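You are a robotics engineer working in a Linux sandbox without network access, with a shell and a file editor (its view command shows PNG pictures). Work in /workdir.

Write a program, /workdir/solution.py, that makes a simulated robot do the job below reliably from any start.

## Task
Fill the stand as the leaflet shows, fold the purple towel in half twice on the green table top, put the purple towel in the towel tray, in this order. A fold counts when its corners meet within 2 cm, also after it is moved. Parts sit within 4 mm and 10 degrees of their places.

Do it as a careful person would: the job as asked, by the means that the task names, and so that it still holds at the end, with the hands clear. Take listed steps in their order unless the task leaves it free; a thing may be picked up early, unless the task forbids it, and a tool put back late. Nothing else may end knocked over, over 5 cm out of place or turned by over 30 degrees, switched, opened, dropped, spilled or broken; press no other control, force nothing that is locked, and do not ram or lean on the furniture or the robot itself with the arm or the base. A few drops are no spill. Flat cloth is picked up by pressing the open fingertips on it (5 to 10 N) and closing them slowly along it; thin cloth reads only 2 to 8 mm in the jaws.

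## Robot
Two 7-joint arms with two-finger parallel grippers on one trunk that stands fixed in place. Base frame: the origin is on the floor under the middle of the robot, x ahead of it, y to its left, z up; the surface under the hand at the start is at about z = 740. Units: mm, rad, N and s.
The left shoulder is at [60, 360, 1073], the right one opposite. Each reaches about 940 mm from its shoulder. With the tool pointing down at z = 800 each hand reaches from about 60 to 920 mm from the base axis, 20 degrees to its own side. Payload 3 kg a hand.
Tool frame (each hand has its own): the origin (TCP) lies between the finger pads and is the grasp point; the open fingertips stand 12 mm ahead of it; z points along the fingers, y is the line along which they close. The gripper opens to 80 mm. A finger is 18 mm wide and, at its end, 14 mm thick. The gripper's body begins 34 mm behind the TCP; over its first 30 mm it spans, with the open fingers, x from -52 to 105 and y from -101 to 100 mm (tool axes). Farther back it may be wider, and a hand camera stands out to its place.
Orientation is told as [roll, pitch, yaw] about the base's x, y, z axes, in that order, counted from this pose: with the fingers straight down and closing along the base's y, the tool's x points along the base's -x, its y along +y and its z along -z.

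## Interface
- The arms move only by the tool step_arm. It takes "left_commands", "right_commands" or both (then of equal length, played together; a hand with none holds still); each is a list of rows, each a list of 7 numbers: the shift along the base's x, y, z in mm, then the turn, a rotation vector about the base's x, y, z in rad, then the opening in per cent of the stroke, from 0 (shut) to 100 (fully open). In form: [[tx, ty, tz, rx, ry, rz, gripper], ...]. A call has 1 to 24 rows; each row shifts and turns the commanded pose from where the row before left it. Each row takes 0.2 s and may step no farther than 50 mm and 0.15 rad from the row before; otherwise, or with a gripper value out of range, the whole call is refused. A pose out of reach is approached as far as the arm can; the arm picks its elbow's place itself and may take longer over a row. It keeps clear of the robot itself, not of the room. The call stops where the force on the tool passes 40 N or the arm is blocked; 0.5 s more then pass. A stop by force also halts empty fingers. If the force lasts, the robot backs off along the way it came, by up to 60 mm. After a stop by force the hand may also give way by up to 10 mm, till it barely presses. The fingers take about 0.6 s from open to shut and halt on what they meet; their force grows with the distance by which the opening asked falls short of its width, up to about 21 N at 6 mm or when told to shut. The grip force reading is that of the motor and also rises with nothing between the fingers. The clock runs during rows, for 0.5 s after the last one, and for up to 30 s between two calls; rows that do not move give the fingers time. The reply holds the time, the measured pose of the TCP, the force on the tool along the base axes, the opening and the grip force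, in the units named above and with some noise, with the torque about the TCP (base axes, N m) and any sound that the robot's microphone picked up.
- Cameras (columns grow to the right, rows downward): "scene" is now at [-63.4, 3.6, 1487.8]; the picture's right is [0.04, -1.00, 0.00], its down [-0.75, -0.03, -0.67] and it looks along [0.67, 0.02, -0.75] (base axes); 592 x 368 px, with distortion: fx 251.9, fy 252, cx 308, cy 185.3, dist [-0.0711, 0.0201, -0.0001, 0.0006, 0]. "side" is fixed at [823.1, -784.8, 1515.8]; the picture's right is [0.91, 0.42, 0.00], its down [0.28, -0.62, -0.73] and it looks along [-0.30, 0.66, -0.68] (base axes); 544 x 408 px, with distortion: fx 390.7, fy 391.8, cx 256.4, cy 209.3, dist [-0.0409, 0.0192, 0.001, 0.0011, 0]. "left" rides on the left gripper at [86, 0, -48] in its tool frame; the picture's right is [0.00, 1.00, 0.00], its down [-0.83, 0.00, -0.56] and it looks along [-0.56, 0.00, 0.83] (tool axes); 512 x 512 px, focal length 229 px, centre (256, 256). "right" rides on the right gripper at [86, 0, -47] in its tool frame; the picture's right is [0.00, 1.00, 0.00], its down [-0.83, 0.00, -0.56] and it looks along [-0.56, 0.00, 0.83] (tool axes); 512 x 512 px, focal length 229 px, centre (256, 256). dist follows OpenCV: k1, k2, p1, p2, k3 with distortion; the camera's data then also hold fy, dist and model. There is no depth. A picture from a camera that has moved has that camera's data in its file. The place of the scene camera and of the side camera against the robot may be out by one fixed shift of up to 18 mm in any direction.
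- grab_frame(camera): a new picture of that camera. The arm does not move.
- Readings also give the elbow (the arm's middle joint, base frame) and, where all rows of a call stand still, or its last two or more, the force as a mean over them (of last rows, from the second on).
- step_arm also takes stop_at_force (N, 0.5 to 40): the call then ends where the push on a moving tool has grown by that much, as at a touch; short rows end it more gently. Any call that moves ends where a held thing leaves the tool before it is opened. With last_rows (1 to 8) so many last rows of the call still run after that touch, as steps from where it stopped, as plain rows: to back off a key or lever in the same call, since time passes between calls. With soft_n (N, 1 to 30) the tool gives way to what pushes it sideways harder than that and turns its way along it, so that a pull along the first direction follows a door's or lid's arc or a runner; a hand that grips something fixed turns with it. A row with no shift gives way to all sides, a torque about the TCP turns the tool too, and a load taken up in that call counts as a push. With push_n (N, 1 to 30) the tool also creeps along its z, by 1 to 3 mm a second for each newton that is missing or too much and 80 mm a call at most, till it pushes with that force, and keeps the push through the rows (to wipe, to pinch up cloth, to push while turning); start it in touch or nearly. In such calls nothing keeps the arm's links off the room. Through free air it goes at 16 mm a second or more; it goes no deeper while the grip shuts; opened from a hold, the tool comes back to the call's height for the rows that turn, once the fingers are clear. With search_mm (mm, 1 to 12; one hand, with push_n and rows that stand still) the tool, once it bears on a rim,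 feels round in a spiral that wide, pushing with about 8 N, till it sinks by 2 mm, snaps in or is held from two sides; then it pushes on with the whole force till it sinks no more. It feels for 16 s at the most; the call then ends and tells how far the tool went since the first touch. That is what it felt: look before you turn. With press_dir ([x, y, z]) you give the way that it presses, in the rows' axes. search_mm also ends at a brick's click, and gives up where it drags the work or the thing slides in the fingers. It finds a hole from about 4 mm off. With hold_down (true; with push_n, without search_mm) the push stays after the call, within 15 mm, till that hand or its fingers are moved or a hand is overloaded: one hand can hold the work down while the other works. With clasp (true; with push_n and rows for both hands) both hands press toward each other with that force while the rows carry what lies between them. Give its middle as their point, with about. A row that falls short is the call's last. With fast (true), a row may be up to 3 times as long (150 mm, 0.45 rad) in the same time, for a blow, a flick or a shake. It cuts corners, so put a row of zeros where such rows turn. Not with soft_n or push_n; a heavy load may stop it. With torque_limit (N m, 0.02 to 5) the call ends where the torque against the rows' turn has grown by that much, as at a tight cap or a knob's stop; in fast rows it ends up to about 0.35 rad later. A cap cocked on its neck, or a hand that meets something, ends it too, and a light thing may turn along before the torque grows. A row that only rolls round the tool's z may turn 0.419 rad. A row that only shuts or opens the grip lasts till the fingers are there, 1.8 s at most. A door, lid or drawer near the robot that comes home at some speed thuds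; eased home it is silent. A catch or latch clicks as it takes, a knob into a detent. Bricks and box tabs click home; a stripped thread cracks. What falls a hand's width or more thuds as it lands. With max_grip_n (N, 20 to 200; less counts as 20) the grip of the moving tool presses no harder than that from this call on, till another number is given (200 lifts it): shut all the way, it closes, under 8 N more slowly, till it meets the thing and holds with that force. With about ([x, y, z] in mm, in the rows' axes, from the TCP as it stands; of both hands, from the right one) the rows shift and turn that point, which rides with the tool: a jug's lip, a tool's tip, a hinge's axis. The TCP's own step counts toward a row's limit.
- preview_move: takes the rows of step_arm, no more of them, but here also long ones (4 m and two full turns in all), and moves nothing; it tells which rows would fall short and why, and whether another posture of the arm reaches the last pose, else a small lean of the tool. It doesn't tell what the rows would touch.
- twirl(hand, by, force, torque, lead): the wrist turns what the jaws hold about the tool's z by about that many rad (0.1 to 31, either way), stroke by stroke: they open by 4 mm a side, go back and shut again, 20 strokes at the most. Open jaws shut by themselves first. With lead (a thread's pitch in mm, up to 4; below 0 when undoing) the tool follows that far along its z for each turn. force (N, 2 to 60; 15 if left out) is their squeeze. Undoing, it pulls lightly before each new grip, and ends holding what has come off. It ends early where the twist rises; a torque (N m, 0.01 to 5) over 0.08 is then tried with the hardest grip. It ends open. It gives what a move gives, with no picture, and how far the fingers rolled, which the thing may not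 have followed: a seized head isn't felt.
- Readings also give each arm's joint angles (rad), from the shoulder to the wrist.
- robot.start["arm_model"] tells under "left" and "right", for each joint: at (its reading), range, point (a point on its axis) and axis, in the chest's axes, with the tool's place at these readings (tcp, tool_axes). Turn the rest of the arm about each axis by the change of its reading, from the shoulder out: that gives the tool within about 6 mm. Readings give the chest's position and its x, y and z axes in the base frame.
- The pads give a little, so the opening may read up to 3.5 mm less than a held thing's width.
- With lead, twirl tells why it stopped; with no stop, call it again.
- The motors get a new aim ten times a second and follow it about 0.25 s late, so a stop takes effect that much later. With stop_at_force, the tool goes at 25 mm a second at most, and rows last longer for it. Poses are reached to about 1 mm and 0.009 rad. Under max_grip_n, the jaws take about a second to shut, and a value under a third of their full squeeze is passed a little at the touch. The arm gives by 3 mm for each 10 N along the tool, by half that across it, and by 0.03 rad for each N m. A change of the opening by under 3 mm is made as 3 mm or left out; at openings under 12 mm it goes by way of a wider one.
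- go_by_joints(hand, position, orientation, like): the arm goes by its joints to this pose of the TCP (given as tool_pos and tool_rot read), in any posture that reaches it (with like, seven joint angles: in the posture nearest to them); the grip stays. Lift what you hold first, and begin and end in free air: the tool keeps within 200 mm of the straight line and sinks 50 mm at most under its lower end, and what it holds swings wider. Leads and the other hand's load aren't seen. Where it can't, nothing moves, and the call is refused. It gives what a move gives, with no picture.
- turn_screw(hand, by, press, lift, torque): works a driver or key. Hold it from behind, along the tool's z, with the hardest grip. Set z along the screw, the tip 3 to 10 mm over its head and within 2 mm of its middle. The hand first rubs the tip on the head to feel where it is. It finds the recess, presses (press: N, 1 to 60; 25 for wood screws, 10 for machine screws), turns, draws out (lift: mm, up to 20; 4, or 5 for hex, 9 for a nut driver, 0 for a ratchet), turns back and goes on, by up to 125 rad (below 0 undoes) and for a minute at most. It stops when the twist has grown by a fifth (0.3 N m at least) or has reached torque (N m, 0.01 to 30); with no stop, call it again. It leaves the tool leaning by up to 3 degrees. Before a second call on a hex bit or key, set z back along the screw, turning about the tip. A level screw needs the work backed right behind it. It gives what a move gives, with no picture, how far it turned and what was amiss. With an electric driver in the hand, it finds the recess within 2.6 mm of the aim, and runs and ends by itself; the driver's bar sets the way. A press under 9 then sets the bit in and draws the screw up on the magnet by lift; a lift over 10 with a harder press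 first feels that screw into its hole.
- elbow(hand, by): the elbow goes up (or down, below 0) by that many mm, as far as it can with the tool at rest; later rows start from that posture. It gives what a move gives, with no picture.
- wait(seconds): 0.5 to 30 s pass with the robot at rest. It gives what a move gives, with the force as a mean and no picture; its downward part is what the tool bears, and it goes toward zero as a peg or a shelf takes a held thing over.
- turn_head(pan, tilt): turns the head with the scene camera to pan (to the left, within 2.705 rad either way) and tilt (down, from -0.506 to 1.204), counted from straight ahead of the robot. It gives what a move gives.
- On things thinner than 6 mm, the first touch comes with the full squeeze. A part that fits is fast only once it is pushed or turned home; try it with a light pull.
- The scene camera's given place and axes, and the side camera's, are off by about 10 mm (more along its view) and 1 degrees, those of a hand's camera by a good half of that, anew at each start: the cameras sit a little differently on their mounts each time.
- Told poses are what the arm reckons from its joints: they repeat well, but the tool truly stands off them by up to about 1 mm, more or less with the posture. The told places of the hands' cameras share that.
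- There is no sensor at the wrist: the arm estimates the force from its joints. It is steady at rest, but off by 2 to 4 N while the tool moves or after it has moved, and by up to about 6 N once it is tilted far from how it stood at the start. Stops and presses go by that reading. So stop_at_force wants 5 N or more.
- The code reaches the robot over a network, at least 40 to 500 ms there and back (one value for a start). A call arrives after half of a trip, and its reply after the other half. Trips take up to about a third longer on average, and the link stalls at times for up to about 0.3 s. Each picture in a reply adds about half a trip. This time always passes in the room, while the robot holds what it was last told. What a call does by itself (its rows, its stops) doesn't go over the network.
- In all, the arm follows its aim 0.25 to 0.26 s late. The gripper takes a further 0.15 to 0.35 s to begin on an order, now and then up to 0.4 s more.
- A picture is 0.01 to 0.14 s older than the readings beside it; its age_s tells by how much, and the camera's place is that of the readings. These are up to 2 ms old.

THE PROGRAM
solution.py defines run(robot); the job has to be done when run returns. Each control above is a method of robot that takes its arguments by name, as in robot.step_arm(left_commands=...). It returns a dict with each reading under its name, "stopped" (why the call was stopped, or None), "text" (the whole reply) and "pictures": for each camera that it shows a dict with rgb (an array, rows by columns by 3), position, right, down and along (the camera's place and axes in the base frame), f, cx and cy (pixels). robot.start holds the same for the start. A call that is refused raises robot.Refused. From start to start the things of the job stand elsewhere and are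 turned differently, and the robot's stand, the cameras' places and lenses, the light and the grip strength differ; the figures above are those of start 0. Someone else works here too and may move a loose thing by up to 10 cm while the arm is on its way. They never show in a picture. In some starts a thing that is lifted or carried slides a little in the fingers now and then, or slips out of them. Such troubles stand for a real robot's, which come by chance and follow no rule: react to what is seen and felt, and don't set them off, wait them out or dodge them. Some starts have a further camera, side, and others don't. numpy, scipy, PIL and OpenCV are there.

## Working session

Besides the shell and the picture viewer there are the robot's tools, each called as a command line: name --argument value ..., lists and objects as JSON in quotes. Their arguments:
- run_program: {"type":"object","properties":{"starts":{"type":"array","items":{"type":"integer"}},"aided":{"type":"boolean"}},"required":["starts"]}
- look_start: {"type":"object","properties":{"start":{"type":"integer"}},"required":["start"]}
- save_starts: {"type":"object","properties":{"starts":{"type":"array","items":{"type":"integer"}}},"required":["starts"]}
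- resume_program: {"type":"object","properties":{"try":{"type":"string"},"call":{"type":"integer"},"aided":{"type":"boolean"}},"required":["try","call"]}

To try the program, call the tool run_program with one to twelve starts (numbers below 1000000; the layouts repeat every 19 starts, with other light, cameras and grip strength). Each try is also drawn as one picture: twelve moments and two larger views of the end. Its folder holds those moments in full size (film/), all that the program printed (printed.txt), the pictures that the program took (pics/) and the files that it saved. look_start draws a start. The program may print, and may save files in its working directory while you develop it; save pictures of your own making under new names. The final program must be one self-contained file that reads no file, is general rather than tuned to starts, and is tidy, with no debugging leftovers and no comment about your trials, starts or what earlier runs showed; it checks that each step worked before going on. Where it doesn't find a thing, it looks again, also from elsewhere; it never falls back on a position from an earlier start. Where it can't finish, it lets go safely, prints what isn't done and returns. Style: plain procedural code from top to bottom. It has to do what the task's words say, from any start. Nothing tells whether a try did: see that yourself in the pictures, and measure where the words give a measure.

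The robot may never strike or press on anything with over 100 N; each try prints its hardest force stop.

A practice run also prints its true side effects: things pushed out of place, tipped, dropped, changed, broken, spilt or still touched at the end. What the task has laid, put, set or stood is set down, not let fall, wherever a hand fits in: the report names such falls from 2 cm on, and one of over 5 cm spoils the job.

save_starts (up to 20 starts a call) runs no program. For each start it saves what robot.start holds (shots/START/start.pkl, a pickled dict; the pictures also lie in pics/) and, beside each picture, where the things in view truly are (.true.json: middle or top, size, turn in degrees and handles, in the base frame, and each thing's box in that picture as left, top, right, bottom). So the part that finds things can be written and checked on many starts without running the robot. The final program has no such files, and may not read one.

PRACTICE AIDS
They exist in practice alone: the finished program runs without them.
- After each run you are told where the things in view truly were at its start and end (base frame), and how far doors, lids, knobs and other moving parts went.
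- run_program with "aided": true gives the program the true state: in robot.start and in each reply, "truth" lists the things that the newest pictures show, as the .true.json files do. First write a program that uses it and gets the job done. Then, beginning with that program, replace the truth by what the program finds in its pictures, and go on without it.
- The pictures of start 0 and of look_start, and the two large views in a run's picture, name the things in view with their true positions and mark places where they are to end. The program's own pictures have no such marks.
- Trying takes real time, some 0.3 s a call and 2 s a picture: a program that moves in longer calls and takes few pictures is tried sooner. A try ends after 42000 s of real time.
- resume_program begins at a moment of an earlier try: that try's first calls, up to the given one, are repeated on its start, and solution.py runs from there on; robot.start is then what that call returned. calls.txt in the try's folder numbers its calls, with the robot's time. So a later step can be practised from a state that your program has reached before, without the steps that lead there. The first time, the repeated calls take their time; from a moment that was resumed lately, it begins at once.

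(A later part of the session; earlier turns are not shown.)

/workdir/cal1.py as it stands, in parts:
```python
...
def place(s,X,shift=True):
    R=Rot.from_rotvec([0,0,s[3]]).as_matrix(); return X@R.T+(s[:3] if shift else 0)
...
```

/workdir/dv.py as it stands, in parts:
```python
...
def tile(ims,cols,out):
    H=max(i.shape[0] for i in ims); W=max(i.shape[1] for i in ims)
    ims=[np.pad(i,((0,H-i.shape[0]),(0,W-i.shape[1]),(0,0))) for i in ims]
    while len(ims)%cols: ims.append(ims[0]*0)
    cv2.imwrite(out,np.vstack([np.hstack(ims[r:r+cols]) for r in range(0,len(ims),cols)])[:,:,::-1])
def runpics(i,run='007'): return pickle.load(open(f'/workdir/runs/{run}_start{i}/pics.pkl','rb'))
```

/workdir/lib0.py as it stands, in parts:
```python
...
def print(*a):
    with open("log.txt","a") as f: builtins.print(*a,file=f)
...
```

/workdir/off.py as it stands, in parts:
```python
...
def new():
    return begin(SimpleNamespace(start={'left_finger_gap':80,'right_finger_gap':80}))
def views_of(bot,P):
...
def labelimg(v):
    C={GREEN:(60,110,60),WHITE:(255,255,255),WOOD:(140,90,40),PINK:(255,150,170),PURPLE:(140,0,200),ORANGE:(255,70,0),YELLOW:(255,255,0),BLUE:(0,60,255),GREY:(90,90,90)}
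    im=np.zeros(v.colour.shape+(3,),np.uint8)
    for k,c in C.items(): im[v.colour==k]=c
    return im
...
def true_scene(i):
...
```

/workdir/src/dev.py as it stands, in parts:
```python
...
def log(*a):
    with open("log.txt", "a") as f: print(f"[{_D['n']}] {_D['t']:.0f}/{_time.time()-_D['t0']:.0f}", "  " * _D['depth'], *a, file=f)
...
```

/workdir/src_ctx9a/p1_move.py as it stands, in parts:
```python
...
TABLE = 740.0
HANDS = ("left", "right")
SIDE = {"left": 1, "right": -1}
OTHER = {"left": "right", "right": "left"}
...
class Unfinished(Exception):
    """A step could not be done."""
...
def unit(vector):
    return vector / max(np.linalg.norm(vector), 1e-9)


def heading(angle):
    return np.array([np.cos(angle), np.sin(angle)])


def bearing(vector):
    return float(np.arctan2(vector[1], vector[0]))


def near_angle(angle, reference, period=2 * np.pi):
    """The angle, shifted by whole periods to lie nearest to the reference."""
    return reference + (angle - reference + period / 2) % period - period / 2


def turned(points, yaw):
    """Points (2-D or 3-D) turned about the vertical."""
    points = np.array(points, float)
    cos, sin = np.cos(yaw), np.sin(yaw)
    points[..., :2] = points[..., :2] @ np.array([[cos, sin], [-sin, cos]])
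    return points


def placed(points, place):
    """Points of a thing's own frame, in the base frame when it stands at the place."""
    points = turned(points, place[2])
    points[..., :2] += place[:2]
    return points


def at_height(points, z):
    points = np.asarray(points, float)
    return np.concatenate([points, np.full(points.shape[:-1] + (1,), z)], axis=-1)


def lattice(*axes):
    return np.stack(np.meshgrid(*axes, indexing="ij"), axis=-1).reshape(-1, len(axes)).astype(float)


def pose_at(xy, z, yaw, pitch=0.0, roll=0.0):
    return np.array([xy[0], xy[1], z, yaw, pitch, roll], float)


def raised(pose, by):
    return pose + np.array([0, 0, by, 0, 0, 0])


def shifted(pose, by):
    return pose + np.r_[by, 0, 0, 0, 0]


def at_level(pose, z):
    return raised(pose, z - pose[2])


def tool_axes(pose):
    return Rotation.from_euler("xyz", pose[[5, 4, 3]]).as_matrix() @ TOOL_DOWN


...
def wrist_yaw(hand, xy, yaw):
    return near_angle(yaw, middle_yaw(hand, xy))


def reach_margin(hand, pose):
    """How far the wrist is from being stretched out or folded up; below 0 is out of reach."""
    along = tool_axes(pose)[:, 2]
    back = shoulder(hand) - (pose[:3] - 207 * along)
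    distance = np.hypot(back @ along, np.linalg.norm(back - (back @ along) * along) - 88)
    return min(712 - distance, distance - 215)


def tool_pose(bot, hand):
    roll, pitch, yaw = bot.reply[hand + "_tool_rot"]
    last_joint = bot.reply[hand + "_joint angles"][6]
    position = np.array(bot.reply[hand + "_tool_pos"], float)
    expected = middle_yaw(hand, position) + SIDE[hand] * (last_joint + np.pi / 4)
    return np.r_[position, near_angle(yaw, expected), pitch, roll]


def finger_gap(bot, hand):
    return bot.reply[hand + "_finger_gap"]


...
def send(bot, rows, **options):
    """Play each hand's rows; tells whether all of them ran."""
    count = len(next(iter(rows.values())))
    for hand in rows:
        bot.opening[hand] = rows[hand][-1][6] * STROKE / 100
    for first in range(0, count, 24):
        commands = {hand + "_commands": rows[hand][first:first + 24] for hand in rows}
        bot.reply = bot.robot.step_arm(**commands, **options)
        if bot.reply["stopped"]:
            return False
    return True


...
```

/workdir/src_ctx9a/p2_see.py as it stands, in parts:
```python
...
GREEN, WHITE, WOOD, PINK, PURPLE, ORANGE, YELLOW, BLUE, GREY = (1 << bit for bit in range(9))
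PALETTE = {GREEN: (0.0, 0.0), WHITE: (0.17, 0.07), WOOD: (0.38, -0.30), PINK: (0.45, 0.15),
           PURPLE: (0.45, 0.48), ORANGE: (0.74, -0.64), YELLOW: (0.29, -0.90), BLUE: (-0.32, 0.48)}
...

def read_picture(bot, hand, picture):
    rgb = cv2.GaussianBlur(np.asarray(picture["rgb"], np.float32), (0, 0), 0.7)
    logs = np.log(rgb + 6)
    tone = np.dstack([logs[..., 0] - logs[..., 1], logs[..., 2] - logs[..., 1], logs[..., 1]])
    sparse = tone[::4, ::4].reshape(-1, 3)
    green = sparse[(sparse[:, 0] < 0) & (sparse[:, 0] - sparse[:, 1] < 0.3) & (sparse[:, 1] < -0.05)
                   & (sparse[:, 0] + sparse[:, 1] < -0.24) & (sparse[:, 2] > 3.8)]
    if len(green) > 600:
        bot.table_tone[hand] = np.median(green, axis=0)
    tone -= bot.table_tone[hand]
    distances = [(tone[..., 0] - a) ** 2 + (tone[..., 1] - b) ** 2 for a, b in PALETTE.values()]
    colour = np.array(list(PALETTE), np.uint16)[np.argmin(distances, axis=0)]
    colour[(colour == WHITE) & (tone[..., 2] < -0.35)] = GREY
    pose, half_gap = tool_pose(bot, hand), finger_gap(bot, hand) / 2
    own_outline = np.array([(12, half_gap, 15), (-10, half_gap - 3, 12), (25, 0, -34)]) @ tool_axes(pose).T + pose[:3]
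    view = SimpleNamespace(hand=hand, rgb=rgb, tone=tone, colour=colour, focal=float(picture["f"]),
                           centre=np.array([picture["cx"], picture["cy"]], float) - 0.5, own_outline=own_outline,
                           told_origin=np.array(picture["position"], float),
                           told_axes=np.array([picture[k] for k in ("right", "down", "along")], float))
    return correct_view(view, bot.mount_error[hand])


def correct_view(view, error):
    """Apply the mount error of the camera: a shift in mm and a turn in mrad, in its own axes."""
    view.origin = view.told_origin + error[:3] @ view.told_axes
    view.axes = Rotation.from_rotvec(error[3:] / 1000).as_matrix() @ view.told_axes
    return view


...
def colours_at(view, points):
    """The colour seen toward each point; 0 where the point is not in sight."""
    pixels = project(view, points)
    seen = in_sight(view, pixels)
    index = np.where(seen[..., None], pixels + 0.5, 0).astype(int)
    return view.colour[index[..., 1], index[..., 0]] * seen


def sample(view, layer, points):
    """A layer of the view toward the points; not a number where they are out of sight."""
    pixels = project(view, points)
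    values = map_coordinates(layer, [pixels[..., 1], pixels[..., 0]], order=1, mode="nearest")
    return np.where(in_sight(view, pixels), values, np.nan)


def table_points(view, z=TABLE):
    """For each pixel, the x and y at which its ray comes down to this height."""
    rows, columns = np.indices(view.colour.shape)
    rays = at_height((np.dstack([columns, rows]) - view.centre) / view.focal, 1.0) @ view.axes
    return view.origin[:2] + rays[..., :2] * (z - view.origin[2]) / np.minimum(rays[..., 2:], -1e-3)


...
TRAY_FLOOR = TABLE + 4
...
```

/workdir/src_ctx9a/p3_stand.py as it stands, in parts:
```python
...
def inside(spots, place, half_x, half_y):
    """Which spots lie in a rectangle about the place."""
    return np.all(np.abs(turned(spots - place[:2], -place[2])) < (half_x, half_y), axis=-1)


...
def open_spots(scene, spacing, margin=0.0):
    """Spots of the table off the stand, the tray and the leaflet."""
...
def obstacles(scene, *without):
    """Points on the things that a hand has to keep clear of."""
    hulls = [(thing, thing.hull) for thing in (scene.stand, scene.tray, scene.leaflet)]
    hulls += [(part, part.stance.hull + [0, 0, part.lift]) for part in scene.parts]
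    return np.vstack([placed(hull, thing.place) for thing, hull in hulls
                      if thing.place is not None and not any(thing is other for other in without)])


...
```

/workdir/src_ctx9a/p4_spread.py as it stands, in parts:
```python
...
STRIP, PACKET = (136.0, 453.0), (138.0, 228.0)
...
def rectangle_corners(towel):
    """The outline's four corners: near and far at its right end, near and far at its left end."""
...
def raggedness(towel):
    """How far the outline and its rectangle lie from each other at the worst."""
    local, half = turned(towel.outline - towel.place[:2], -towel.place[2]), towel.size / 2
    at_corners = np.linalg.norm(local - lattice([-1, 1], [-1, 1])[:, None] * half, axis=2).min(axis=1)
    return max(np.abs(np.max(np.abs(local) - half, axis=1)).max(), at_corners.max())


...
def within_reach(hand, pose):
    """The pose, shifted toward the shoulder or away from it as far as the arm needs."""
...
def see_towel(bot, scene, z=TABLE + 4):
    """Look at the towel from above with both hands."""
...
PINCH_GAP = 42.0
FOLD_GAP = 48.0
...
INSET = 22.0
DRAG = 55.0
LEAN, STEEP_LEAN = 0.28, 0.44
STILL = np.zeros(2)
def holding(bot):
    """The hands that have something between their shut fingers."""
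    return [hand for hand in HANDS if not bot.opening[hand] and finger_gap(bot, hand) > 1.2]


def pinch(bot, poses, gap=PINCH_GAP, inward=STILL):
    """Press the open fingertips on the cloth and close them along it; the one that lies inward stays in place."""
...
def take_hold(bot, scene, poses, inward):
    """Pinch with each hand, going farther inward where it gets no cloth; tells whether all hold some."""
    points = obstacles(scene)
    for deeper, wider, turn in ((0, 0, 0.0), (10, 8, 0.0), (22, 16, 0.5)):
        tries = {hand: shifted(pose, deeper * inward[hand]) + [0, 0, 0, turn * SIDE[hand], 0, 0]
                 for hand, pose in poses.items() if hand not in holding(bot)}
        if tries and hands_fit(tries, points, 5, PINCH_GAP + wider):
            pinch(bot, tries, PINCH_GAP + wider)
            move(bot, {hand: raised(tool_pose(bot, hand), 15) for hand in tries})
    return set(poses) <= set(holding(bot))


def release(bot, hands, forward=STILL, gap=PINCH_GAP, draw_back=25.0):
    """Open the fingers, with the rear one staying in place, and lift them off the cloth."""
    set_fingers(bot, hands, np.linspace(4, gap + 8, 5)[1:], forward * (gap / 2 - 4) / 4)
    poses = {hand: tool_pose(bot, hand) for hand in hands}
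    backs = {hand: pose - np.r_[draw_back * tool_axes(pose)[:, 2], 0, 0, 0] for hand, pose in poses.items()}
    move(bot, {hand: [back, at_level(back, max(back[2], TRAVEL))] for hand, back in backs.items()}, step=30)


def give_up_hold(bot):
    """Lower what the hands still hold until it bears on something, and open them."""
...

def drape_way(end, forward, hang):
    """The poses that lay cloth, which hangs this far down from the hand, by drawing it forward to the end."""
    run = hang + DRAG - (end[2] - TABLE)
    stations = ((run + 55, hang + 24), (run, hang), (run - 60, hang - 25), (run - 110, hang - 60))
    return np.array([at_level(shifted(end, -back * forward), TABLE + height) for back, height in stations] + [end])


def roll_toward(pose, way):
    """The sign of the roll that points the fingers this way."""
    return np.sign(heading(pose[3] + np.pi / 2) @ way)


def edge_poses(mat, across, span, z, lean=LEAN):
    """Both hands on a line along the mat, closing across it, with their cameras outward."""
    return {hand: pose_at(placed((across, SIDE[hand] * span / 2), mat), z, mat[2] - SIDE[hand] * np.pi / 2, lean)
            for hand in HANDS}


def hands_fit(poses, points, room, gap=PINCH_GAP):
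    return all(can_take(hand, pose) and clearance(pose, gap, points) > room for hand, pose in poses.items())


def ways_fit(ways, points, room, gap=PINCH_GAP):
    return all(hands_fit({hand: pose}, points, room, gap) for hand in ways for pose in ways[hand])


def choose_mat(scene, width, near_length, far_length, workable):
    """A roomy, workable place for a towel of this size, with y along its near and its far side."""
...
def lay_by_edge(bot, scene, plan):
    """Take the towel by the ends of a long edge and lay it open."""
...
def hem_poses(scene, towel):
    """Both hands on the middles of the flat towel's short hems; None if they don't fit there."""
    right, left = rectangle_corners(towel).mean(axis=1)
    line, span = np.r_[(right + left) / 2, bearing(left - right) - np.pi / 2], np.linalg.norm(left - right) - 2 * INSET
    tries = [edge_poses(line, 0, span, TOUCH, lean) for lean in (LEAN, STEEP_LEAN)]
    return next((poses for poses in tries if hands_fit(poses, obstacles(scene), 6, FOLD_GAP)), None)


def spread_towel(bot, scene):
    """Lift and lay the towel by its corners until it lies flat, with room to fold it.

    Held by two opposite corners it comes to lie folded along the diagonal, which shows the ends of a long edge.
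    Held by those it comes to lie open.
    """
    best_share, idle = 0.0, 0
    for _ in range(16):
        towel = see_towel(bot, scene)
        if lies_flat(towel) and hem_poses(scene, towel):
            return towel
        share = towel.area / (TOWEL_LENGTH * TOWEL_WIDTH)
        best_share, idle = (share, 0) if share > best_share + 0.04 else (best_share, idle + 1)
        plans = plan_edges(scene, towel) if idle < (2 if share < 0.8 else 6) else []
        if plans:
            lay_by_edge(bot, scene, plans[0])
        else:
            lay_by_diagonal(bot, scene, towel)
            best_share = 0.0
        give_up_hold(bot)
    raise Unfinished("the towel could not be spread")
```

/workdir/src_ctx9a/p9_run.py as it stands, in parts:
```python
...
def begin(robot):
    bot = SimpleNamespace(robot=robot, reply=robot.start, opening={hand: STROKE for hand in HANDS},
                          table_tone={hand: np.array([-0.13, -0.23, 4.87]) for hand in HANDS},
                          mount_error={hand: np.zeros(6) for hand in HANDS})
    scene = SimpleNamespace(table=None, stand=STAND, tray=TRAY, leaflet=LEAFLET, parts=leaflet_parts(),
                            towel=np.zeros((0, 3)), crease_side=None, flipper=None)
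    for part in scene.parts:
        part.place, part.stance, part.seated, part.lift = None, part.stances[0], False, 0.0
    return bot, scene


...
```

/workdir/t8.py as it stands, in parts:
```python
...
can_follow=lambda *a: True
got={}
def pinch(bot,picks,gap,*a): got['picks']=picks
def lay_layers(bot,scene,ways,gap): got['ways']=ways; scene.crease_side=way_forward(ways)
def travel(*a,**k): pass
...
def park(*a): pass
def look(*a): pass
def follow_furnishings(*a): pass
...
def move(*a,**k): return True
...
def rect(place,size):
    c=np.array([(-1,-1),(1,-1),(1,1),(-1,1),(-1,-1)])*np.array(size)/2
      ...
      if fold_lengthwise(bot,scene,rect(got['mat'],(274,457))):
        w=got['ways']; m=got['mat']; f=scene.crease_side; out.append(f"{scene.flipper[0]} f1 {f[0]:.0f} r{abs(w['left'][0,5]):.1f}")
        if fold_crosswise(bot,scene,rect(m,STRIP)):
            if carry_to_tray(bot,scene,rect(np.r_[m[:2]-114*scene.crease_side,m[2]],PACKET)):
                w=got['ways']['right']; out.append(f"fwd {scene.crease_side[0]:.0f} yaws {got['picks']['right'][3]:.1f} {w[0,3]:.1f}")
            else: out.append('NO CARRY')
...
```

```bash
cd /workdir; cp -r src src_ctx10a; python3 - <<'E'
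import re
def sub(path, old, new):
    s=open(path).read(); assert s.count(old)==1,(path,old,s.count(old)); open(path,'w').write(s.replace(old,new))
sub('src/p1_move.py','''        if bot.reply["stopped"]:
            return False
    return True''','''        if bot.reply["stopped"] or "out of reach" in bot.reply["text"]:
            return False
    return True''')
# table tone
sub('src/p2_see.py','''def read_picture(bot, hand, picture):
    rgb = cv2.GaussianBlur(np.asarray(picture["rgb"], np.float32), (0, 0), 0.7)
    logs = np.log(rgb + 6)
    tone = np.dstack([logs[..., 0] - logs[..., 1], logs[..., 2] - logs[..., 1], logs[..., 1]])
    sparse = tone[::4, ::4].reshape(-1, 3)
    green = sparse[(sparse[:, 0] < 0) & (sparse[:, 0] - sparse[:, 1] < 0.3) & (sparse[:, 1] < -0.05)
                   & (sparse[:, 0] + sparse[:, 1] < -0.24) & (sparse[:, 2] > 3.8)]
    if len(green) > 600:
        bot.table_tone[hand] = np.median(green, axis=0)
    tone -= bot.table_tone[hand]
    distances = [(tone[..., 0] - a) ** 2 + (tone[..., 1] - b) ** 2 for a, b in PALETTE.values()]
    colour = np.array(list(PALETTE), np.uint16)[np.argmin(distances, axis=0)]
    colour[(colour == WHITE) & (tone[..., 2] < -0.35)] = GREY
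    pose, half_gap = tool_pose(bot, hand), finger_gap(bot, hand) / 2
    own_outline = np.array([(12, half_gap, 15), (-10, half_gap - 3, 12), (25, 0, -34)]) @ tool_axes(pose).T + pose[:3]
    view = SimpleNamespace(hand=hand, rgb=rgb, tone=tone, colour=colour, focal=float(picture["f"]),
                           centre=np.array([picture["cx"], picture["cy"]], float) - 0.5, own_outline=own_outline,
                           told_origin=np.array(picture["position"], float),
                           told_axes=np.array([picture[k] for k in ("right", "down", "along")], float))
    return correct_view(view, bot.mount_error[hand])
''','''def table_tone(bot, view, tone):
    """The table's tone in this view. A camera's first view tells it by the greenest pixels ahead of the robot."""
    if view.hand not in bot.table_tone:
        ahead = tone[inside(table_points(view), np.array([650, 0, 0]), 230, 550) & (tone[..., 2] > 3.8)]
        bot.table_tone[view.hand] = np.median(ahead[ahead[:, 0] < np.percentile(ahead[:, 0], 50)], axis=0)
    sparse, found = tone[::4, ::4].reshape(-1, 3), bot.table_tone[view.hand]
    for _ in range(2):
        alike = sparse[np.all(np.abs(sparse - found) < (0.08, 0.1, 1.0), axis=1)]
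        found = np.median(alike, axis=0) if len(alike) > 600 else found
    return found


def read_picture(bot, hand, picture):
    rgb = cv2.GaussianBlur(np.asarray(picture["rgb"], np.float32), (0, 0), 0.7)
    pose, half_gap = tool_pose(bot, hand), finger_gap(bot, hand) / 2
    own_outline = np.array([(12, half_gap, 15), (-10, half_gap - 3, 12), (25, 0, -34)]) @ tool_axes(pose).T + pose[:3]
    view = SimpleNamespace(hand=hand, rgb=rgb, own_outline=own_outline, focal=float(picture["f"]),
                           centre=np.array([picture["cx"], picture["cy"]], float) - 0.5,
                           told_origin=np.array(picture["position"], float),
                           told_axes=np.array([picture[k] for k in ("right", "down", "along")], float))
    correct_view(view, bot.mount_error[hand])
    red, green, blue = np.log(rgb + 6).transpose(2, 0, 1)
    tone = np.dstack([red - green, blue - green, green])
    view.tone = tone - table_tone(bot, view, tone)
    distances = [(view.tone[..., 0] - a) ** 2 + (view.tone[..., 1] - b) ** 2 for a, b in PALETTE.values()]
    view.colour = np.array(list(PALETTE), np.uint16)[np.argmin(distances, axis=0)]
    view.colour[(view.colour == WHITE) & (view.tone[..., 2] < -0.35)] = GREY
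    return view
''')
sub('src/p2_see.py','np.indices(view.colour.shape)','np.indices(view.rgb.shape[:2])')
sub('src/p9_run.py','''                          table_tone={hand: np.array([-0.13, -0.23, 4.87]) for hand in HANDS},
                          mount_error=''','''                          table_tone={}, mount_error=''')
sub('src/p9_run.py','crease_side=None','loose_corner=None')
E
cat > t16.py <<'E'
# table tones: new estimator against the old thresholds, over the runs' pictures
from off import *
import off
_tt=table_tone; rec=[]
def spy(bot,view,tone):
    r=_tt(bot,view,tone); s=tone[::4,::4].reshape(-1,3)
    g=s[(s[:,0]<0)&(s[:,0]-s[:,1]<.3)&(s[:,1]<-.05)&(s[:,0]+s[:,1]<-.24)&(s[:,2]>3.8)]
    rec.append((view.hand,r,np.median(g,axis=0) if len(g)>600 else np.full(3,np.nan))); return r
off.table_tone=spy
np.set_printoptions(precision=2)
for a in sys.argv[1:]:
    run,sel=a.split(':')
    for i in sel.split(','):
        P=[p for p in runpics(int(i),run) if p['hand'] in HANDS]; P=P[:2]+P[2::3]; bot,_=new(); rec.clear(); views_of(bot,P); out=f'{run}:{i}'
        for h in HANDS:
            N=np.array([r for k,r,o in rec if k==h]); O=np.array([o for k,r,o in rec if k==h])
            out+=f" | {h[0]} seed {bot.table_tone[h]} dev {np.abs(N-bot.table_tone[h]).max(axis=0)} vs old {np.nanmax(np.abs(N-O),axis=0)}"
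        print(out)
E
python3 t16.py 034:38,39,40,43,45,46,47,48,49,50,53,55 2>&1 | tail -14
```

```text
/workdir/t16.py:17: RuntimeWarning: All-NaN slice encountered
  out+=f" | {h[0]} seed {bot.table_tone[h]} dev {np.abs(N-bot.table_tone[h]).max(axis=0)} vs old {np.nanmax(np.abs(N-O),axis=0)}"
034:38 | l seed [-0.17 -0.18  4.77] dev [0.02 0.01 0.16] vs old [0. 0. 0.] | r seed [-0.15 -0.18  4.75] dev [0.02 0.02 0.34] vs old [0.   0.   0.01]
034:39 | l seed [-0.09 -0.28  5.03] dev [0.02 0.03 0.11] vs old [0. 0. 0.] | r seed [-0.1  -0.29  4.95] dev [0.03 0.04 0.27] vs old [0.   0.   0.01]
034:40 | l seed [-0.11 -0.27  4.98] dev [0.02 0.01 0.25] vs old [0. 0. 0.] | r seed [-0.14 -0.28  4.86] dev [0.02 0.01 0.28] vs old [0. 0. 0.]
034:43 | l seed [-0.09 -0.25  4.93] dev [0.02 0.01 0.17] vs old [0. 0. 0.] | r seed [-0.2  -0.18  4.96] dev [0.02 0.01 0.29] vs old [0. 0. 0.]
034:45 | l seed [-0.12 -0.24  4.83] dev [0.02 0.02 0.31] vs old [0. 0. 0.] | r seed [-0.14 -0.22  4.7 ] dev [0.02 0.02 0.29] vs old [0.   0.   0.01]
034:46 | l seed [-0.11 -0.26  4.86] dev [0.02 0.01 0.36] vs old [0. 0. 0.] | r seed [-0.12 -0.27  4.79] dev [0.02 0.02 0.37] vs old [0. 0. 0.]
034:47 | l seed [-0.19 -0.14  4.87] dev [0.02 0.02 0.1 ] vs old [0. 0. 0.] | r seed [-0.16 -0.15  4.9 ] dev [0.02 0.02 0.29] vs old [0. 0. 0.]
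034:48 | l seed [-0.08 -0.28  4.84] dev [0.02 0.02 0.32] vs old [0.   0.   0.02] | r seed [-0.16 -0.25  4.91] dev [0.02 0.04 0.28] vs old [0.   0.   0.01]
034:49 | l seed [-0.12 -0.23  4.82] dev [0.01 0.02 0.28] vs old [0. 0. 0.] | r seed [-0.1  -0.27  4.81] dev [0.02 0.04 0.62] vs old [0.   0.   0.01]
034:50 | l seed [-0.15 -0.18  4.97] dev [0.02 0.01 0.25] vs old [0. 0. 0.] | r seed [-0.13 -0.2   4.93] dev [0.03 0.01 0.49] vs old [0. 0. 0.]
034:53 | l seed [-0.14 -0.25  4.9 ] dev [0.02 0.03 0.22] vs old [0.   0.   0.01] | r seed [-0.11 -0.25  4.97] dev [0.02 0.02 0.39] vs old [0. 0. 0.]
034:55 | l seed [-0.01 -0.35  4.64] dev [0.01 0.02 0.14] vs old [nan nan nan] | r seed [-0.15 -0.27  4.81] dev [0.01 0.01 0.05] vs old [0. 0. 0.]
```

save_starts --starts '[100,101,102,103,104,105,106,107,108,109,110,111,112,113,114,115,116,117,118,119]'

```text
shots/100: start.pkl, pics/000_scene.true.json, pics/000_right.true.json, pics/000_left.true.json, pics/000_side.true.json
shots/101: start.pkl, pics/000_scene.true.json, pics/000_right.true.json, pics/000_left.true.json, pics/000_side.true.json
shots/102: start.pkl, pics/000_scene.true.json, pics/000_right.true.json, pics/000_left.true.json, pics/000_side.true.json
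shots/103: start.pkl, pics/000_scene.true.json, pics/000_right.true.json, pics/000_left.true.json, pics/000_side.true.json
shots/104: start.pkl, pics/000_scene.true.json, pics/000_right.true.json, pics/000_left.true.json, pics/000_side.true.json
shots/105: start.pkl, pics/000_scene.true.json, pics/000_right.true.json, pics/000_left.true.json, pics/000_side.true.json
shots/106: start.pkl, pics/000_scene.true.json, pics/000_right.true.json, pics/000_left.true.json, pics/000_side.true.json
shots/107: start.pkl, pics/000_scene.true.json, pics/000_right.true.json, pics/000_left.true.json, pics/000_side.true.json
shots/108: start.pkl, pics/000_scene.true.json, pics/000_right.true.json, pics/000_left.true.json, pics/000_side.true.json
shots/109: start.pkl, pics/000_scene.true.json, pics/000_right.true.json, pics/000_left.true.json, pics/000_side.true.json
shots/110: start.pkl, pics/000_scene.true.json, pics/000_right.true.json, pics/000_left.true.json, pics/000_side.true.json
shots/111: start.pkl, pics/000_scene.true.json, pics/000_right.true.json, pics/000_left.true.json, pics/000_side.true.json
shots/112: start.pkl, pics/000_scene.true.json, pics/000_right.true.json, pics/000_left.true.json, pics/000_side.true.json
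shots/113: start.pkl, pics/000_scene.true.json, pics/000_right.true.json, pics/000_left.true.json, pics/000_side.true.json
shots/114: start.pkl, pics/000_scene.true.json, pics/000_right.true.json, pics/000_left.true.json, pics/000_side.true.json
shots/115: start.pkl, pics/000_scene.true.json, pics/000_right.true.json, pics/000_left.true.json, pics/000_side.true.json
shots/116: start.pkl, pics/000_scene.true.json, pics/000_right.true.json, pics/000_left.true.json, pics/000_side.true.json
shots/117: start.pkl, pics/000_scene.true.json, pics/000_right.true.json, pics/000_left.true.json, pics/000_side.true.json
shots/118: start.pkl, pics/000_scene.true.json, pics/000_right.true.json, pics/000_left.true.json, pics/000_side.true.json
shots/119: start.pkl, pics/000_scene.true.json, pics/000_right.true.json, pics/000_left.true.json, pics/000_side.true.json
```

```bash
cd /workdir; cat > t17.py <<'E'
from off import *
np.set_printoptions(precision=2)
R=[];ims=[]
for i in [*range(19),*range(100,120)]:
    S=pickle.load(open(f'shots/{i}/start.pkl','rb')); bot,_=new(); bot.reply=S; _,scene=true_scene(i%19)
    for h in HANDS:
        v=read_picture(bot,h,S['pictures'][h]); pts=at_height(open_spots(scene,10,25),TABLE); c=colours_at(v,pts); c=c[c>0]
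        tr=placed(lattice([-60,0,60],[-100,0,100],[TABLE+4]),scene.tray.place)
        t=np.array([np.nanmedian(sample(v,v.tone[...,k],tr)) for k in range(3)])
        pu=v.tone[v.colour==PURPLE]; pu=np.median(pu,axis=0) if len(pu)>500 else np.full(3,np.nan)
        R.append((i,h,bot.table_tone[h],np.mean(c==GREEN),np.mean((c==WHITE)),t,pu,v))
R.sort(key=lambda r:r[2][0]-r[2][1])
for r in R[:4]+R[-4:]: print(r[0],r[1],r[2],f'green {r[3]:.2f} white {r[4]:.3f} tray',r[5],'purple',r[6])
print('green',np.percentile([r[3] for r in R],[0,10,50]),'white',np.percentile([r[4] for r in R],[50,90,100]))
print('tray',np.nanpercentile([r[5] for r in R],[0,5,50,95,100],axis=0).T)
print('purple',np.nanpercentile([r[6] for r in R],[0,5,50,95,100],axis=0).T)
W=sorted(R,key=lambda r:-r[4])[:2]
sel=[R[0],R[-1],*W]
tile([cv2.resize(x,(384,384),interpolation=cv2.INTER_AREA) for x in [np.clip(r[7].rgb,0,255).astype(np.uint8) for r in sel]+[labelimg(r[7]) for r in sel]],4,'v/a.png'); print([(r[0],r[1]) for r in sel])
E
python3 t17.py 2>&1 | grep -v Warn | tail -30
```

```text
  t=np.array([np.nanmedian(sample(v,v.tone[...,k],tr)) for k in range(3)])
103 right [-0.21 -0.19  4.87] green 0.85 white 0.045 tray [0.19 0.06 0.3 ] purple [ 0.53  0.6  -0.59]
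18 right [-0.17 -0.17  4.85] green 0.86 white 0.026 tray [0.19 0.05 0.3 ] purple [ 0.54  0.62 -0.57]
119 left [-0.15 -0.16  4.7 ] green 0.79 white 0.041 tray [nan nan nan] purple [ 0.5   0.56 -0.69]
18 left [-0.16 -0.18  4.95] green 0.88 white 0.043 tray [nan nan nan] purple [ 0.52  0.59 -0.61]
114 right [-0.09 -0.29  4.95] green 0.82 white 0.011 tray [0.19 0.06 0.3 ] purple [ 0.53  0.6  -0.66]
2 left [-0.08 -0.29  4.8 ] green 0.76 white 0.043 tray [nan nan nan] purple [ 0.5   0.54 -0.77]
113 left [-0.06 -0.28  4.81] green 0.91 white 0.038 tray [nan nan nan] purple [ 0.53  0.6  -0.71]
117 left [ 0.   -0.34  4.83] green 0.86 white 0.074 tray [nan nan nan] purple [ 0.5   0.56 -0.73]
green [0.73 0.8  0.86] white [0.03 0.06 0.09]
tray [[0.09 0.18 0.19 0.19 0.19]
 [0.02 0.03 0.06 0.08 0.08]
 [0.08 0.17 0.3  0.36 0.38]]
purple [[ 0.47  0.48  0.53  0.55  0.56]
 [ 0.52  0.54  0.59  0.64  0.65]
 [-0.93 -0.84 -0.66 -0.53 -0.48]]
[(103, 'right'), (117, 'left'), (111, 'left'), (12, 'right')]
```

View /workdir/v/a.png

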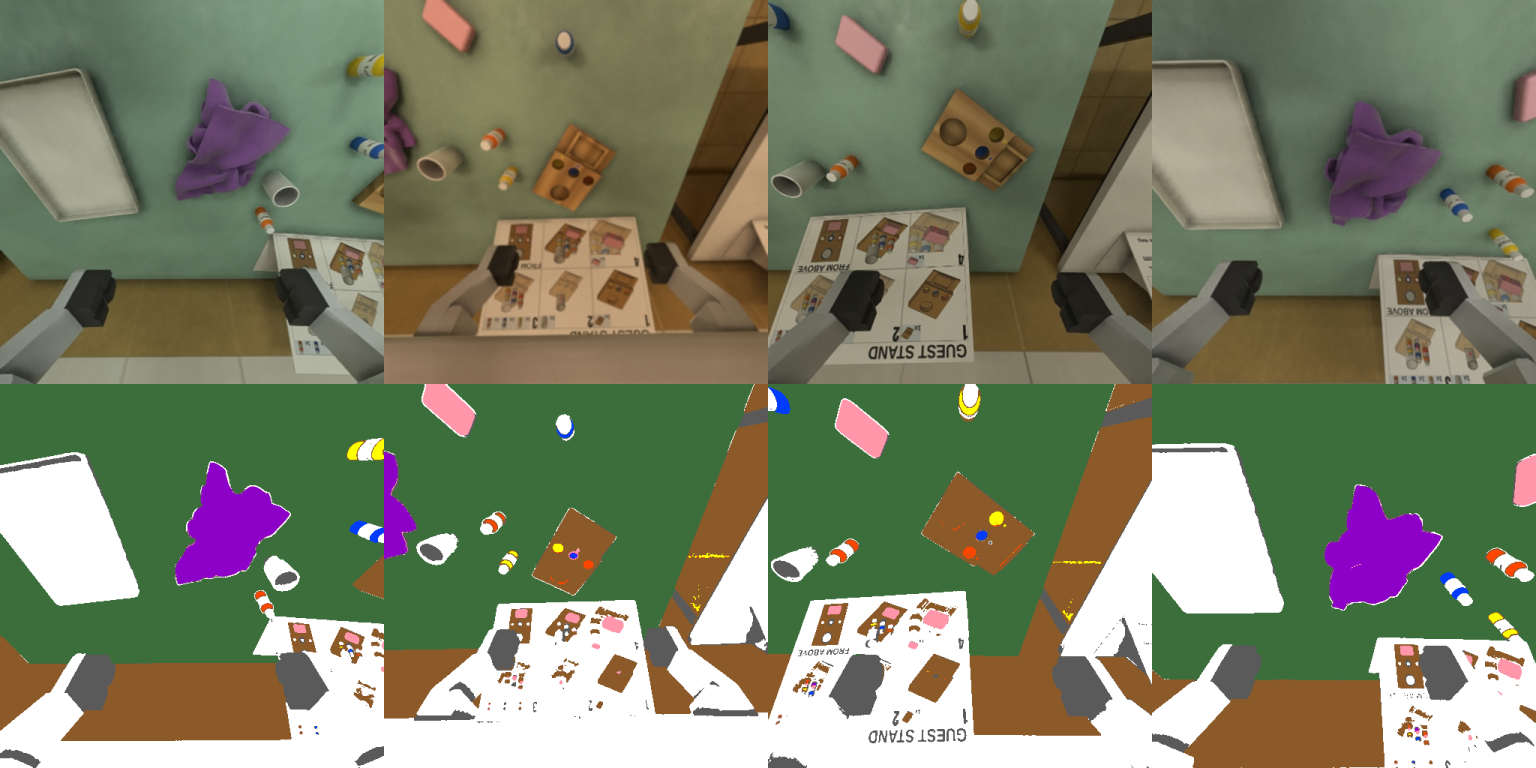

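```bash
cd /workdir; python3 - <<'E'
def sub(path, old, new):
    s=open(path).read(); assert s.count(old)==1,(path,old,s.count(old)); open(path,'w').write(s.replace(old,new))
p='src/p4_spread.py'
sub(p,'''    """Pinch with each hand, going farther inward where it gets no cloth; tells whether all hold some."""
    points = obstacles(scene)
    for deeper, wider, turn in ((0, 0, 0.0), (10, 8, 0.0), (22, 16, 0.5)):
        tries = {hand: shifted(pose, deeper * inward[hand]) + [0, 0, 0, turn * SIDE[hand], 0, 0]
                 for hand, pose in poses.items() if hand not in holding(bot)}
        if tries and hands_fit(tries, points, 5, PINCH_GAP + wider):
            pinch(bot, tries, PINCH_GAP + wider)
            move(bot, {hand: raised(tool_pose(bot, hand), 15) for hand in tries})
    return''','''    """Pinch with each hand; tells whether all hold cloth.

    A hand that gets several layers pinches again more narrowly; one that gets none goes farther inward.
    """
    points = obstacles(scene)
    for deeper, gap, turn in ((0, PINCH_GAP, 0.0), (4, 30.0, 0.0), (10, 50.0, 0.0), (22, 58.0, 0.5)):
        tries = {hand: shifted(pose, deeper * inward[hand]) + [0, 0, 0, turn * SIDE[hand], 0, 0]
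                 for hand, pose in poses.items() if hand not in holding(bot)}
        if tries and hands_fit(tries, points, 5, gap):
            pinch(bot, tries, gap)
            move(bot, {hand: raised(tool_pose(bot, hand), 15) for hand in tries})
            overfull = [hand for hand in tries if not deeper and finger_gap(bot, hand) > 7.2]
            if overfull:
                release(bot, overfull)
    return''')
sub(p,'''def drape_way(end, forward, hang):
    """The poses that lay cloth, which hangs this far down from the hand, by drawing it forward to the end."""
    run = hang + DRAG - (end[2] - TABLE)
    stations = ((run + 55, hang + 24),''','''def drape_way(end, forward, hang, drag=55.0):
    """The poses that lay cloth, which hangs this far down from the hand, by drawing it forward to the end."""
    run = hang + drag - (end[2] - TABLE)
    stations = ((run + drag, hang + 24),''')
sub(p,'DRAG = 55.0\n','')
sub(p,'''    for _ in range(16):
        towel = see_towel(bot, scene)''','''    for _ in range(30):
        towel = see_towel(bot, scene)''')
sub(p,'''            lay_by_edge(bot, scene, plans[0])
''','''            likely = [plan for plan in plans if plan.worth > plans[0].worth - 1.2][:2]
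            lay_by_edge(bot, scene, likely[idle % len(likely)])
''')
E
cat > src/p5_fold.py <<'E'


# ---------------------------------------------------------------- folding the towel

SKEW = 0.35
HEM_GAP = 50.0
PACKET_GAP = 70.0


def folds_shown(towel):
    """How often the towel lies folded in half with its layers even; 0 for any other shape."""
    for folds, size in ((1, STRIP), (2, PACKET)):
        if np.all(np.abs(towel.size - size) < (9, 14)) and raggedness(towel) < 19:
            return folds
    return 0


def loose_sides(scene, towel):
    """The ways from the folded towel's middle to its open long side and to the end where its hems meet."""
    axes = heading(towel.place[2] + np.array([0, np.pi / 2])).T
    return axes * np.sign(axes @ scene.loose_corner)[:, None]


def layered_way(end, forward, hang, drag, roll, last_roll):
    """A way that lays hanging layers down; the hand's roll toward the rear sets how they are staggered."""
    way = drape_way(end, forward, hang, drag)
    way[:, 5] = roll_toward(end, -forward) * np.array([roll] * 4 + [last_roll])
    way[0, 2] += 8
    return way


def way_forward(ways):
    way = next(iter(ways.values()))
    return unit(way[-1, :2] - way[0, :2])


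def lay_fits(ways, points, gap):
    """Whether the hands keep clear of the points along their ways and as they open at the end."""
    opened = {hand: shifted(way[-1], (gap / 2 - 4) * way_forward(ways)) for hand, way in ways.items()}
    return hands_fit(opened, points, 3, gap + 8) and ways_fit(ways, points, 5, 20)


def choose_lay(bot, scene, options, gap):
    """The first pair of picks and ways that the hands can follow clear of other things, or None."""
    points = obstacles(scene)
    for picks, ways in options:
        if lay_fits(ways, points, gap):
            park(bot, set(HANDS) - set(ways))
            if can_follow(bot, {hand: [picks[hand], at_level(picks[hand], way[0, 2]), *way] for hand, way in ways.items()}):
                return picks, ways
    return None


def lay_layers(bot, scene, ways, gap, draw_back):
    """Lift what the hands hold until it hangs free, lay it down along the ways and let go; tells whether they did."""
    lifts = {hand: [at_level(tool_pose(bot, hand), way[0, 2] + 10), way[0]] for hand, way in ways.items()}
    if not (set(ways) <= set(holding(bot)) and move(bot, lifts, step=25)):
        return False
    scene.towel = np.array([at_height((way[2, :2] + way[-1, :2]) / 2, TABLE) for way in ways.values()])
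    upright = {hand: np.r_[way[-1, :5], 0] for hand, way in ways.items()}
    laid = move(bot, {hand: way[1:] for hand, way in ways.items()}, step=20) or move(bot, upright, step=20)
    if laid:
        release(bot, ways, way_forward(ways), gap, draw_back)
    return laid


def strip_ways(mat, lead, span, roll):
    """Ways that lay the towel, hanging from its middle line, on the mat with that line forward (lead 1) or backward."""
    return {hand: layered_way(end, lead * heading(mat[2]), 128, 55, roll, roll)
            for hand, end in edge_poses(mat, 53 * lead, span, TABLE + 40).items()}


def flip_way(own_end, other_end, open_side):
    """The pose to pinch one end of the strip, and then the way over to its other end."""
    along, half = unit(other_end - own_end), np.linalg.norm(other_end - own_end) / 2
    middle, yaw = (own_end + other_end) / 2 + 12 * open_side, near_angle(bearing(along) - np.pi / 2, 0.0, np.pi)
    way = [pose_at(middle - (half + 5 - HEM_GAP / 2) * along, TABLE + 18, yaw)]
    ahead = roll_toward(way[0], along)
    way[0][5] = 0.12 * ahead
    for angle in np.radians([12, 30, 60, 90, 120, 145, 162, 174]):
        radius = (half + 5 - HEM_GAP) * (1 - 0.1 * np.sin(angle) ** 2 - 0.05 * abs(np.sin(2 * angle)))
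        height = 10 + radius * np.sin(angle)
        roll = np.clip(np.pi / 2 - angle, *np.array([-1, 1]) * min(0.5, height / 75))
        spot = middle - radius * np.cos(angle) * along + (3 * along + 4 * open_side) * angle / np.pi
        tips = pose_at(spot, TABLE + height, yaw, 0.0, roll * ahead)
        way.append(tips - np.r_[12 * tool_axes(tips)[:, 2], 0, 0, 0])
    return np.array(way)


def flip_fits(hand, way, points, room):
    opened = shifted(way[-1], 26 * way_forward({hand: way}))
    return hands_fit({hand: opened}, points, room, 68) and ways_fit({hand: way[:-1]}, points, room, HEM_GAP)


def packet_poses(hems, open_side, hem_side, points):
    """Poses of the right hand across the folded towel's hems, with the outer finger on the table beyond them."""
    spot, yaw = hems + 15 * open_side - (PACKET_GAP / 2 - 5) * hem_side, bearing(hem_side) - np.pi / 2
    poses = [pose_at(spot, TABLE + 24, wrist_yaw("right", spot, yaw + turn), 0.0, roll)
             for turn, roll in ((0.0, -0.2), (np.pi, 0.2))]
    return [pose for pose in sorted(poses, key=lambda pose: abs(pose[3])) if hands_fit({"right": pose}, points, 4, PACKET_GAP)]


def flipping_hand(mat, points):
    """The hand that can fold a strip that lies about on the mat, so that it can be taken up then; or None."""
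    for hand in HANDS[::-1]:
        along = -SIDE[hand] * heading(mat[2] + np.pi / 2)
        if all(flip_fits(hand, flip_way(mat[:2] - half * along, mat[:2] + half * along, side), points, 6)
               and packet_poses(mat[:2] + (half + 4) * along, side, along, points)
               for half in (STRIP[1] / 2 + 14, STRIP[1] / 2) for side in np.outer([-1.5, 1.5], heading(mat[2]))):
            return hand
    return None


def fold_lengthwise(bot, scene, towel):
    """Lift the towel by the middles of its short hems, so that its halves hang side by side, and lay it down.

    The hands pinch a little toward the half that will lie on top, and askew. That shifts this half toward the end
    that will stay on the table. Both make up for its shorter way round the inside of the bends.
    """
    hems = hem_poses(scene, towel)
    span = np.linalg.norm(hems["left"][:2] - hems["right"][:2]) + 2
    mat = choose_mat(scene, *STRIP, STRIP[1], lambda mat, points: (
        lay_fits(strip_ways(mat, -1, span, 0.45), points, PINCH_GAP) and flipping_hand(mat, points)))
    scene.flipper = flipping_hand(mat, obstacles(scene))
    offset = np.r_[3.5 * heading(towel.place[2]), 0, SIDE[scene.flipper] * SKEW, 0, 0]
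    options = (({hand: pose - lead * offset for hand, pose in hems.items()}, strip_ways(mat, lead, span, roll))
               for roll in (0.45, 0.2) for lead in (-1, 1))
    plan = choose_lay(bot, scene, options, PINCH_GAP)
    if plan:
        pinch(bot, plan[0], FOLD_GAP)
        lay_layers(bot, scene, plan[1], PINCH_GAP, 25)
        scene.loose_corner = -way_forward(plan[1])
    return bool(plan)


def fold_crosswise(bot, scene, strip):
    """Pinch up one end of the strip and lay it over onto the other."""
    hand, open_side = scene.flipper, loose_sides(scene, strip)[0]
    own_end, other_end = rectangle_corners(strip).mean(axis=1)[::-SIDE[hand]]
    way, along = flip_way(own_end, other_end, open_side), unit(other_end - own_end)
    if not flip_fits(hand, way, obstacles(scene), 1):
        return False
    park(bot, [OTHER[hand]])
    pinch(bot, {hand: way[0]}, HEM_GAP, along)
    if holding(bot) and move(bot, {hand: way[1:-1]}, step=22) and move(bot, {hand: way[-1]}, step=12):
        release(bot, [hand], along, 60, draw_back=0)
    scene.loose_corner, scene.towel = open_side + along, at_height([other_end - 110 * along], TABLE)
    return True


# ---------------------------------------------------------------- putting the towel in the tray

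def tray_options(scene, picks, open_side, hem_side):
    """Picks, and ways that lay the towel along the tray, hems forward; cramped ways come last."""
    along = heading(scene.tray.place[2] + np.pi / 2)
    for most_shift, pick, forward in product((1, 45), picks, sorted((along, -along), key=lambda way: -way[0])):
        turn = bearing(forward) - bearing(hem_side)
        spot = scene.tray.place[:2] + 68 * forward + 15 * turned(open_side, turn)
        end = pose_at(spot, TRAY_FLOOR + 48, wrist_yaw("right", spot, pick[3] + turn))
        way = layered_way(end, forward, 191, 35, -0.3, 0.3)
        shift = within_reach("right", way[0]) - way[0]
        if np.linalg.norm(shift) < most_shift:
            way[:2] += shift
            yield {"right": pick}, {"right": way}


def carry_to_tray(bot, scene, packet):
    """Take all four layers at the hems, look whether the tray is still in its place and lay them in it."""
    sides = open_side, hem_side = loose_sides(scene, packet)
    picks = packet_poses(packet.place[:2] + packet.size[1] / 2 * hem_side, *sides, obstacles(scene))
    plan = choose_lay(bot, scene, tray_options(scene, picks, *sides), 60)
    if not plan:
        return False
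    pinch(bot, plan[0], PACKET_GAP, -hem_side)
    if finger_gap(bot, "right") < 9.5:
        release(bot, ["right"], hem_side, PACKET_GAP - 8, draw_back=0)
        return True
    now, start = tool_pose(bot, "right"), plan[1]["right"][0]
    hanging = pose_at(now[:2] - 95 * hem_side, start[2] + 20, now[3])
    over_tray = pose_at(start[:2], hanging[2], start[3])
    if move(bot, {"right": [raised(now, 47), hanging, over_tray]}, step=24):
        planned_for = scene.tray.place
        follow_furnishings(scene, [look(bot, "right")])
        if scene.tray.place is not planned_for:
            plan = choose_lay(bot, scene, tray_options(scene, [over_tray], *turned(sides, start[3] - now[3])), 60)
        if plan and lay_layers(bot, scene, plan[1], 60, 0):
            scene.loose_corner = turned(scene.loose_corner, plan[1]["right"][0, 3] - now[3])
    return True


def lies_in_tray(scene, towel):
    return inside(towel.outline, scene.tray.place, 110, 150).all()


def fold_and_stow(bot, scene):
    """Take the next step with the towel and look at it, until it lies folded twice in the tray."""
    folds = 0
    for _ in range(24):
        towel = towel if folds else spread_towel(bot, scene)
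        tried = (fold_lengthwise, fold_crosswise, carry_to_tray)[folds](bot, scene, towel)
        give_up_hold(bot)
        towel = see_towel(bot, scene, TABLE + (7, 12, 16)[folds])
        folds = min(folds_shown(towel), folds + 1) if tried else 0
        if folds == 2 and lies_in_tray(scene, towel):
            return
    raise Unfinished("the towel does not lie folded in the tray")
E
python3 - <<'E'
s=open('/workdir/t8.py').read()
s=s.replace("def lay_layers(bot,scene,ways,gap): got['ways']=ways; scene.crease_side=way_forward(ways)","def lay_layers(bot,scene,ways,*a): got['ways']=ways; return True\ndef finger_gap(*a): return 12")
s=s.replace("f=scene.crease_side; out","f=way_forward(w); out")
s=s.replace("rect(np.r_[m[:2]-114*scene.crease_side,m[2]],PACKET)","rect(np.r_[m[:2]+114*loose_sides(scene,rect(m,STRIP))[1],m[2]],PACKET)")
s=s.replace("fwd {scene.crease_side[0]:.0f}","fwd {way_forward(got['ways'])[0]:.0f} reach {reach_margin('right',got['picks']['right']):.0f}")
open('/workdir/t8.py','w').write(s)
E
python3 t8.py
```

```text
0 front 355 | (546 -3 0) room 36 0.2s | (546 -18 0) room 36 0.2s | (546 -18 0) room 36 0.2s | (495 -24 0) room 46 2.1s | r f1 -1 r0.5 | fwd 1 reach 62 yaws 0.0 -1.3
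1 front 205 | (561 90 35) room 19 0.4s | (465 114 -15) room 25 0.3s | (465 114 -15) room 25 0.3s | (594 15 30) room 43 1.5s | r f1 -1 r0.5 | fwd -1 reach 64 yaws 0.5 1.2
2 front 355 | (546 0 0) room 68 0.1s | (546 0 0) room 51 0.1s | (546 0 0) room 51 0.1s | (510 -33 0) room 86 2.3s | r f1 -1 r0.5 | fwd 1 reach 60 yaws 0.0 -2.0
3 front 305 | (496 0 0) room 99 0.2s | (496 0 0) room 69 0.2s | (496 0 0) room 69 0.1s | (484 -15 0) room 98 2.3s | r f1 -1 r0.5 | fwd 1 reach 62 yaws 0.0 -1.6
4 front 305 | (496 0 0) room 65 0.1s | (496 0 0) room 43 0.1s | (496 0 0) room 43 0.1s | (475 -9 0) room 56 2.8s | r f1 -1 r0.5 | fwd 1 reach 62 yaws 0.0 -1.9
5 front 405 | (596 0 0) room 38 0.1s | (557 -9 0) room 15 0.4s | (557 -9 0) room 15 0.4s | (518 39 0) room 36 1.7s | l f1 -1 r0.5 | fwd 1 reach 211 yaws 0.0 2.0
6 front 355 | (531 174 0) room 36 0.1s | (546 168 0) room 36 0.1s | (546 168 0) room 36 0.1s | (624 162 0) room 38 0.6s | l f1 -1 r0.5 | fwd 1 reach 144 yaws 0.0 1.1
7 front 255 | (467 -18 15) room 14 1.1s | (437 -21 0) room 16 0.2s | (437 -21 0) room 16 0.2s | (401 -21 15) room 21 2.5s | r f1 -1 r0.5 | fwd -1 reach 147 yaws 0.3 1.9
8 front 305 | (496 0 0) room 37 0.1s | (481 -48 0) room 47 0.3s | (481 -48 0) room 47 0.3s | (484 -15 0) room 41 1.0s | r f1 -1 r0.5 | fwd 1 reach 62 yaws 0.0 -1.4
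9 front 305 | (496 0 0) room 40 0.1s | (496 0 0) room 38 0.1s | (496 0 0) room 38 0.1s | (466 3 0) room 37 2.0s | l f1 -1 r0.5 | fwd 1 reach 153 yaws 0.0 1.5
10 front 205 | (438 18 0) room 2 0.4s | (453 -3 -5) room 18 0.2s | (453 -3 -5) room 18 0.2s | (459 24 30) room 43 0.3s | r f1 -1 r0.5 | NO CARRY
11 front 205 | (444 126 -10) room 26 0.6s | (468 123 0) room 25 0.3s | (468 123 0) room 25 0.3s | (423 129 -25) room 28 0.7s | l f1 -1 r0.5 | NO CARRY
12 front 355 | (528 -57 0) room 33 0.1s | (534 -30 5) room 24 0.5s | (534 -30 5) room 24 0.5s | (537 -51 20) room 36 4.2s | r f1 -1 r0.5 | fwd 1 reach 115 yaws 0.3 -1.5
13 front 255 | (467 0 0) room 63 0.1s | (455 -6 0) room 57 0.2s | (455 -6 0) room 57 0.2s | (446 0 0) room 56 0.2s | r f1 -1 r0.5 | NO CARRY
14 front 305 | (496 0 0) room 93 0.1s | (496 0 0) room 62 0.1s | (496 0 0) room 62 0.1s | (484 -15 0) room 79 2.3s | r f1 -1 r0.5 | fwd 1 reach 62 yaws 0.0 -1.6
15 front 305 | (496 0 0) room 75 0.1s | (496 -6 0) room 49 0.2s | (496 -6 0) room 49 0.2s | (484 -15 0) room 72 2.6s | r f1 -1 r0.5 | fwd 1 reach 62 yaws 0.0 -1.3
16 front 305 | (496 0 0) room 91 0.2s | (496 0 0) room 91 0.2s | (496 0 0) room 91 0.2s | (484 -15 0) room 98 3.4s | r f1 -1 r0.5 | fwd 1 reach 62 yaws 0.0 -1.6
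17 front 305 | (460 -33 0) room 16 0.2s | (514 -54 -10) room 18 0.3s | (514 -54 -10) room 18 0.3s | (451 -6 0) room 35 0.3s | r f1 -1 r0.5 | fwd -1 reach 73 yaws 0.0 1.4
18 front 355 | (531 -39 0) room 35 0.2s | (546 -75 0) room 35 0.2s | (546 -75 0) room 35 0.2s | (486 -45 0) room 36 1.0s | r f1 -1 r0.5 | NO CARRY
```

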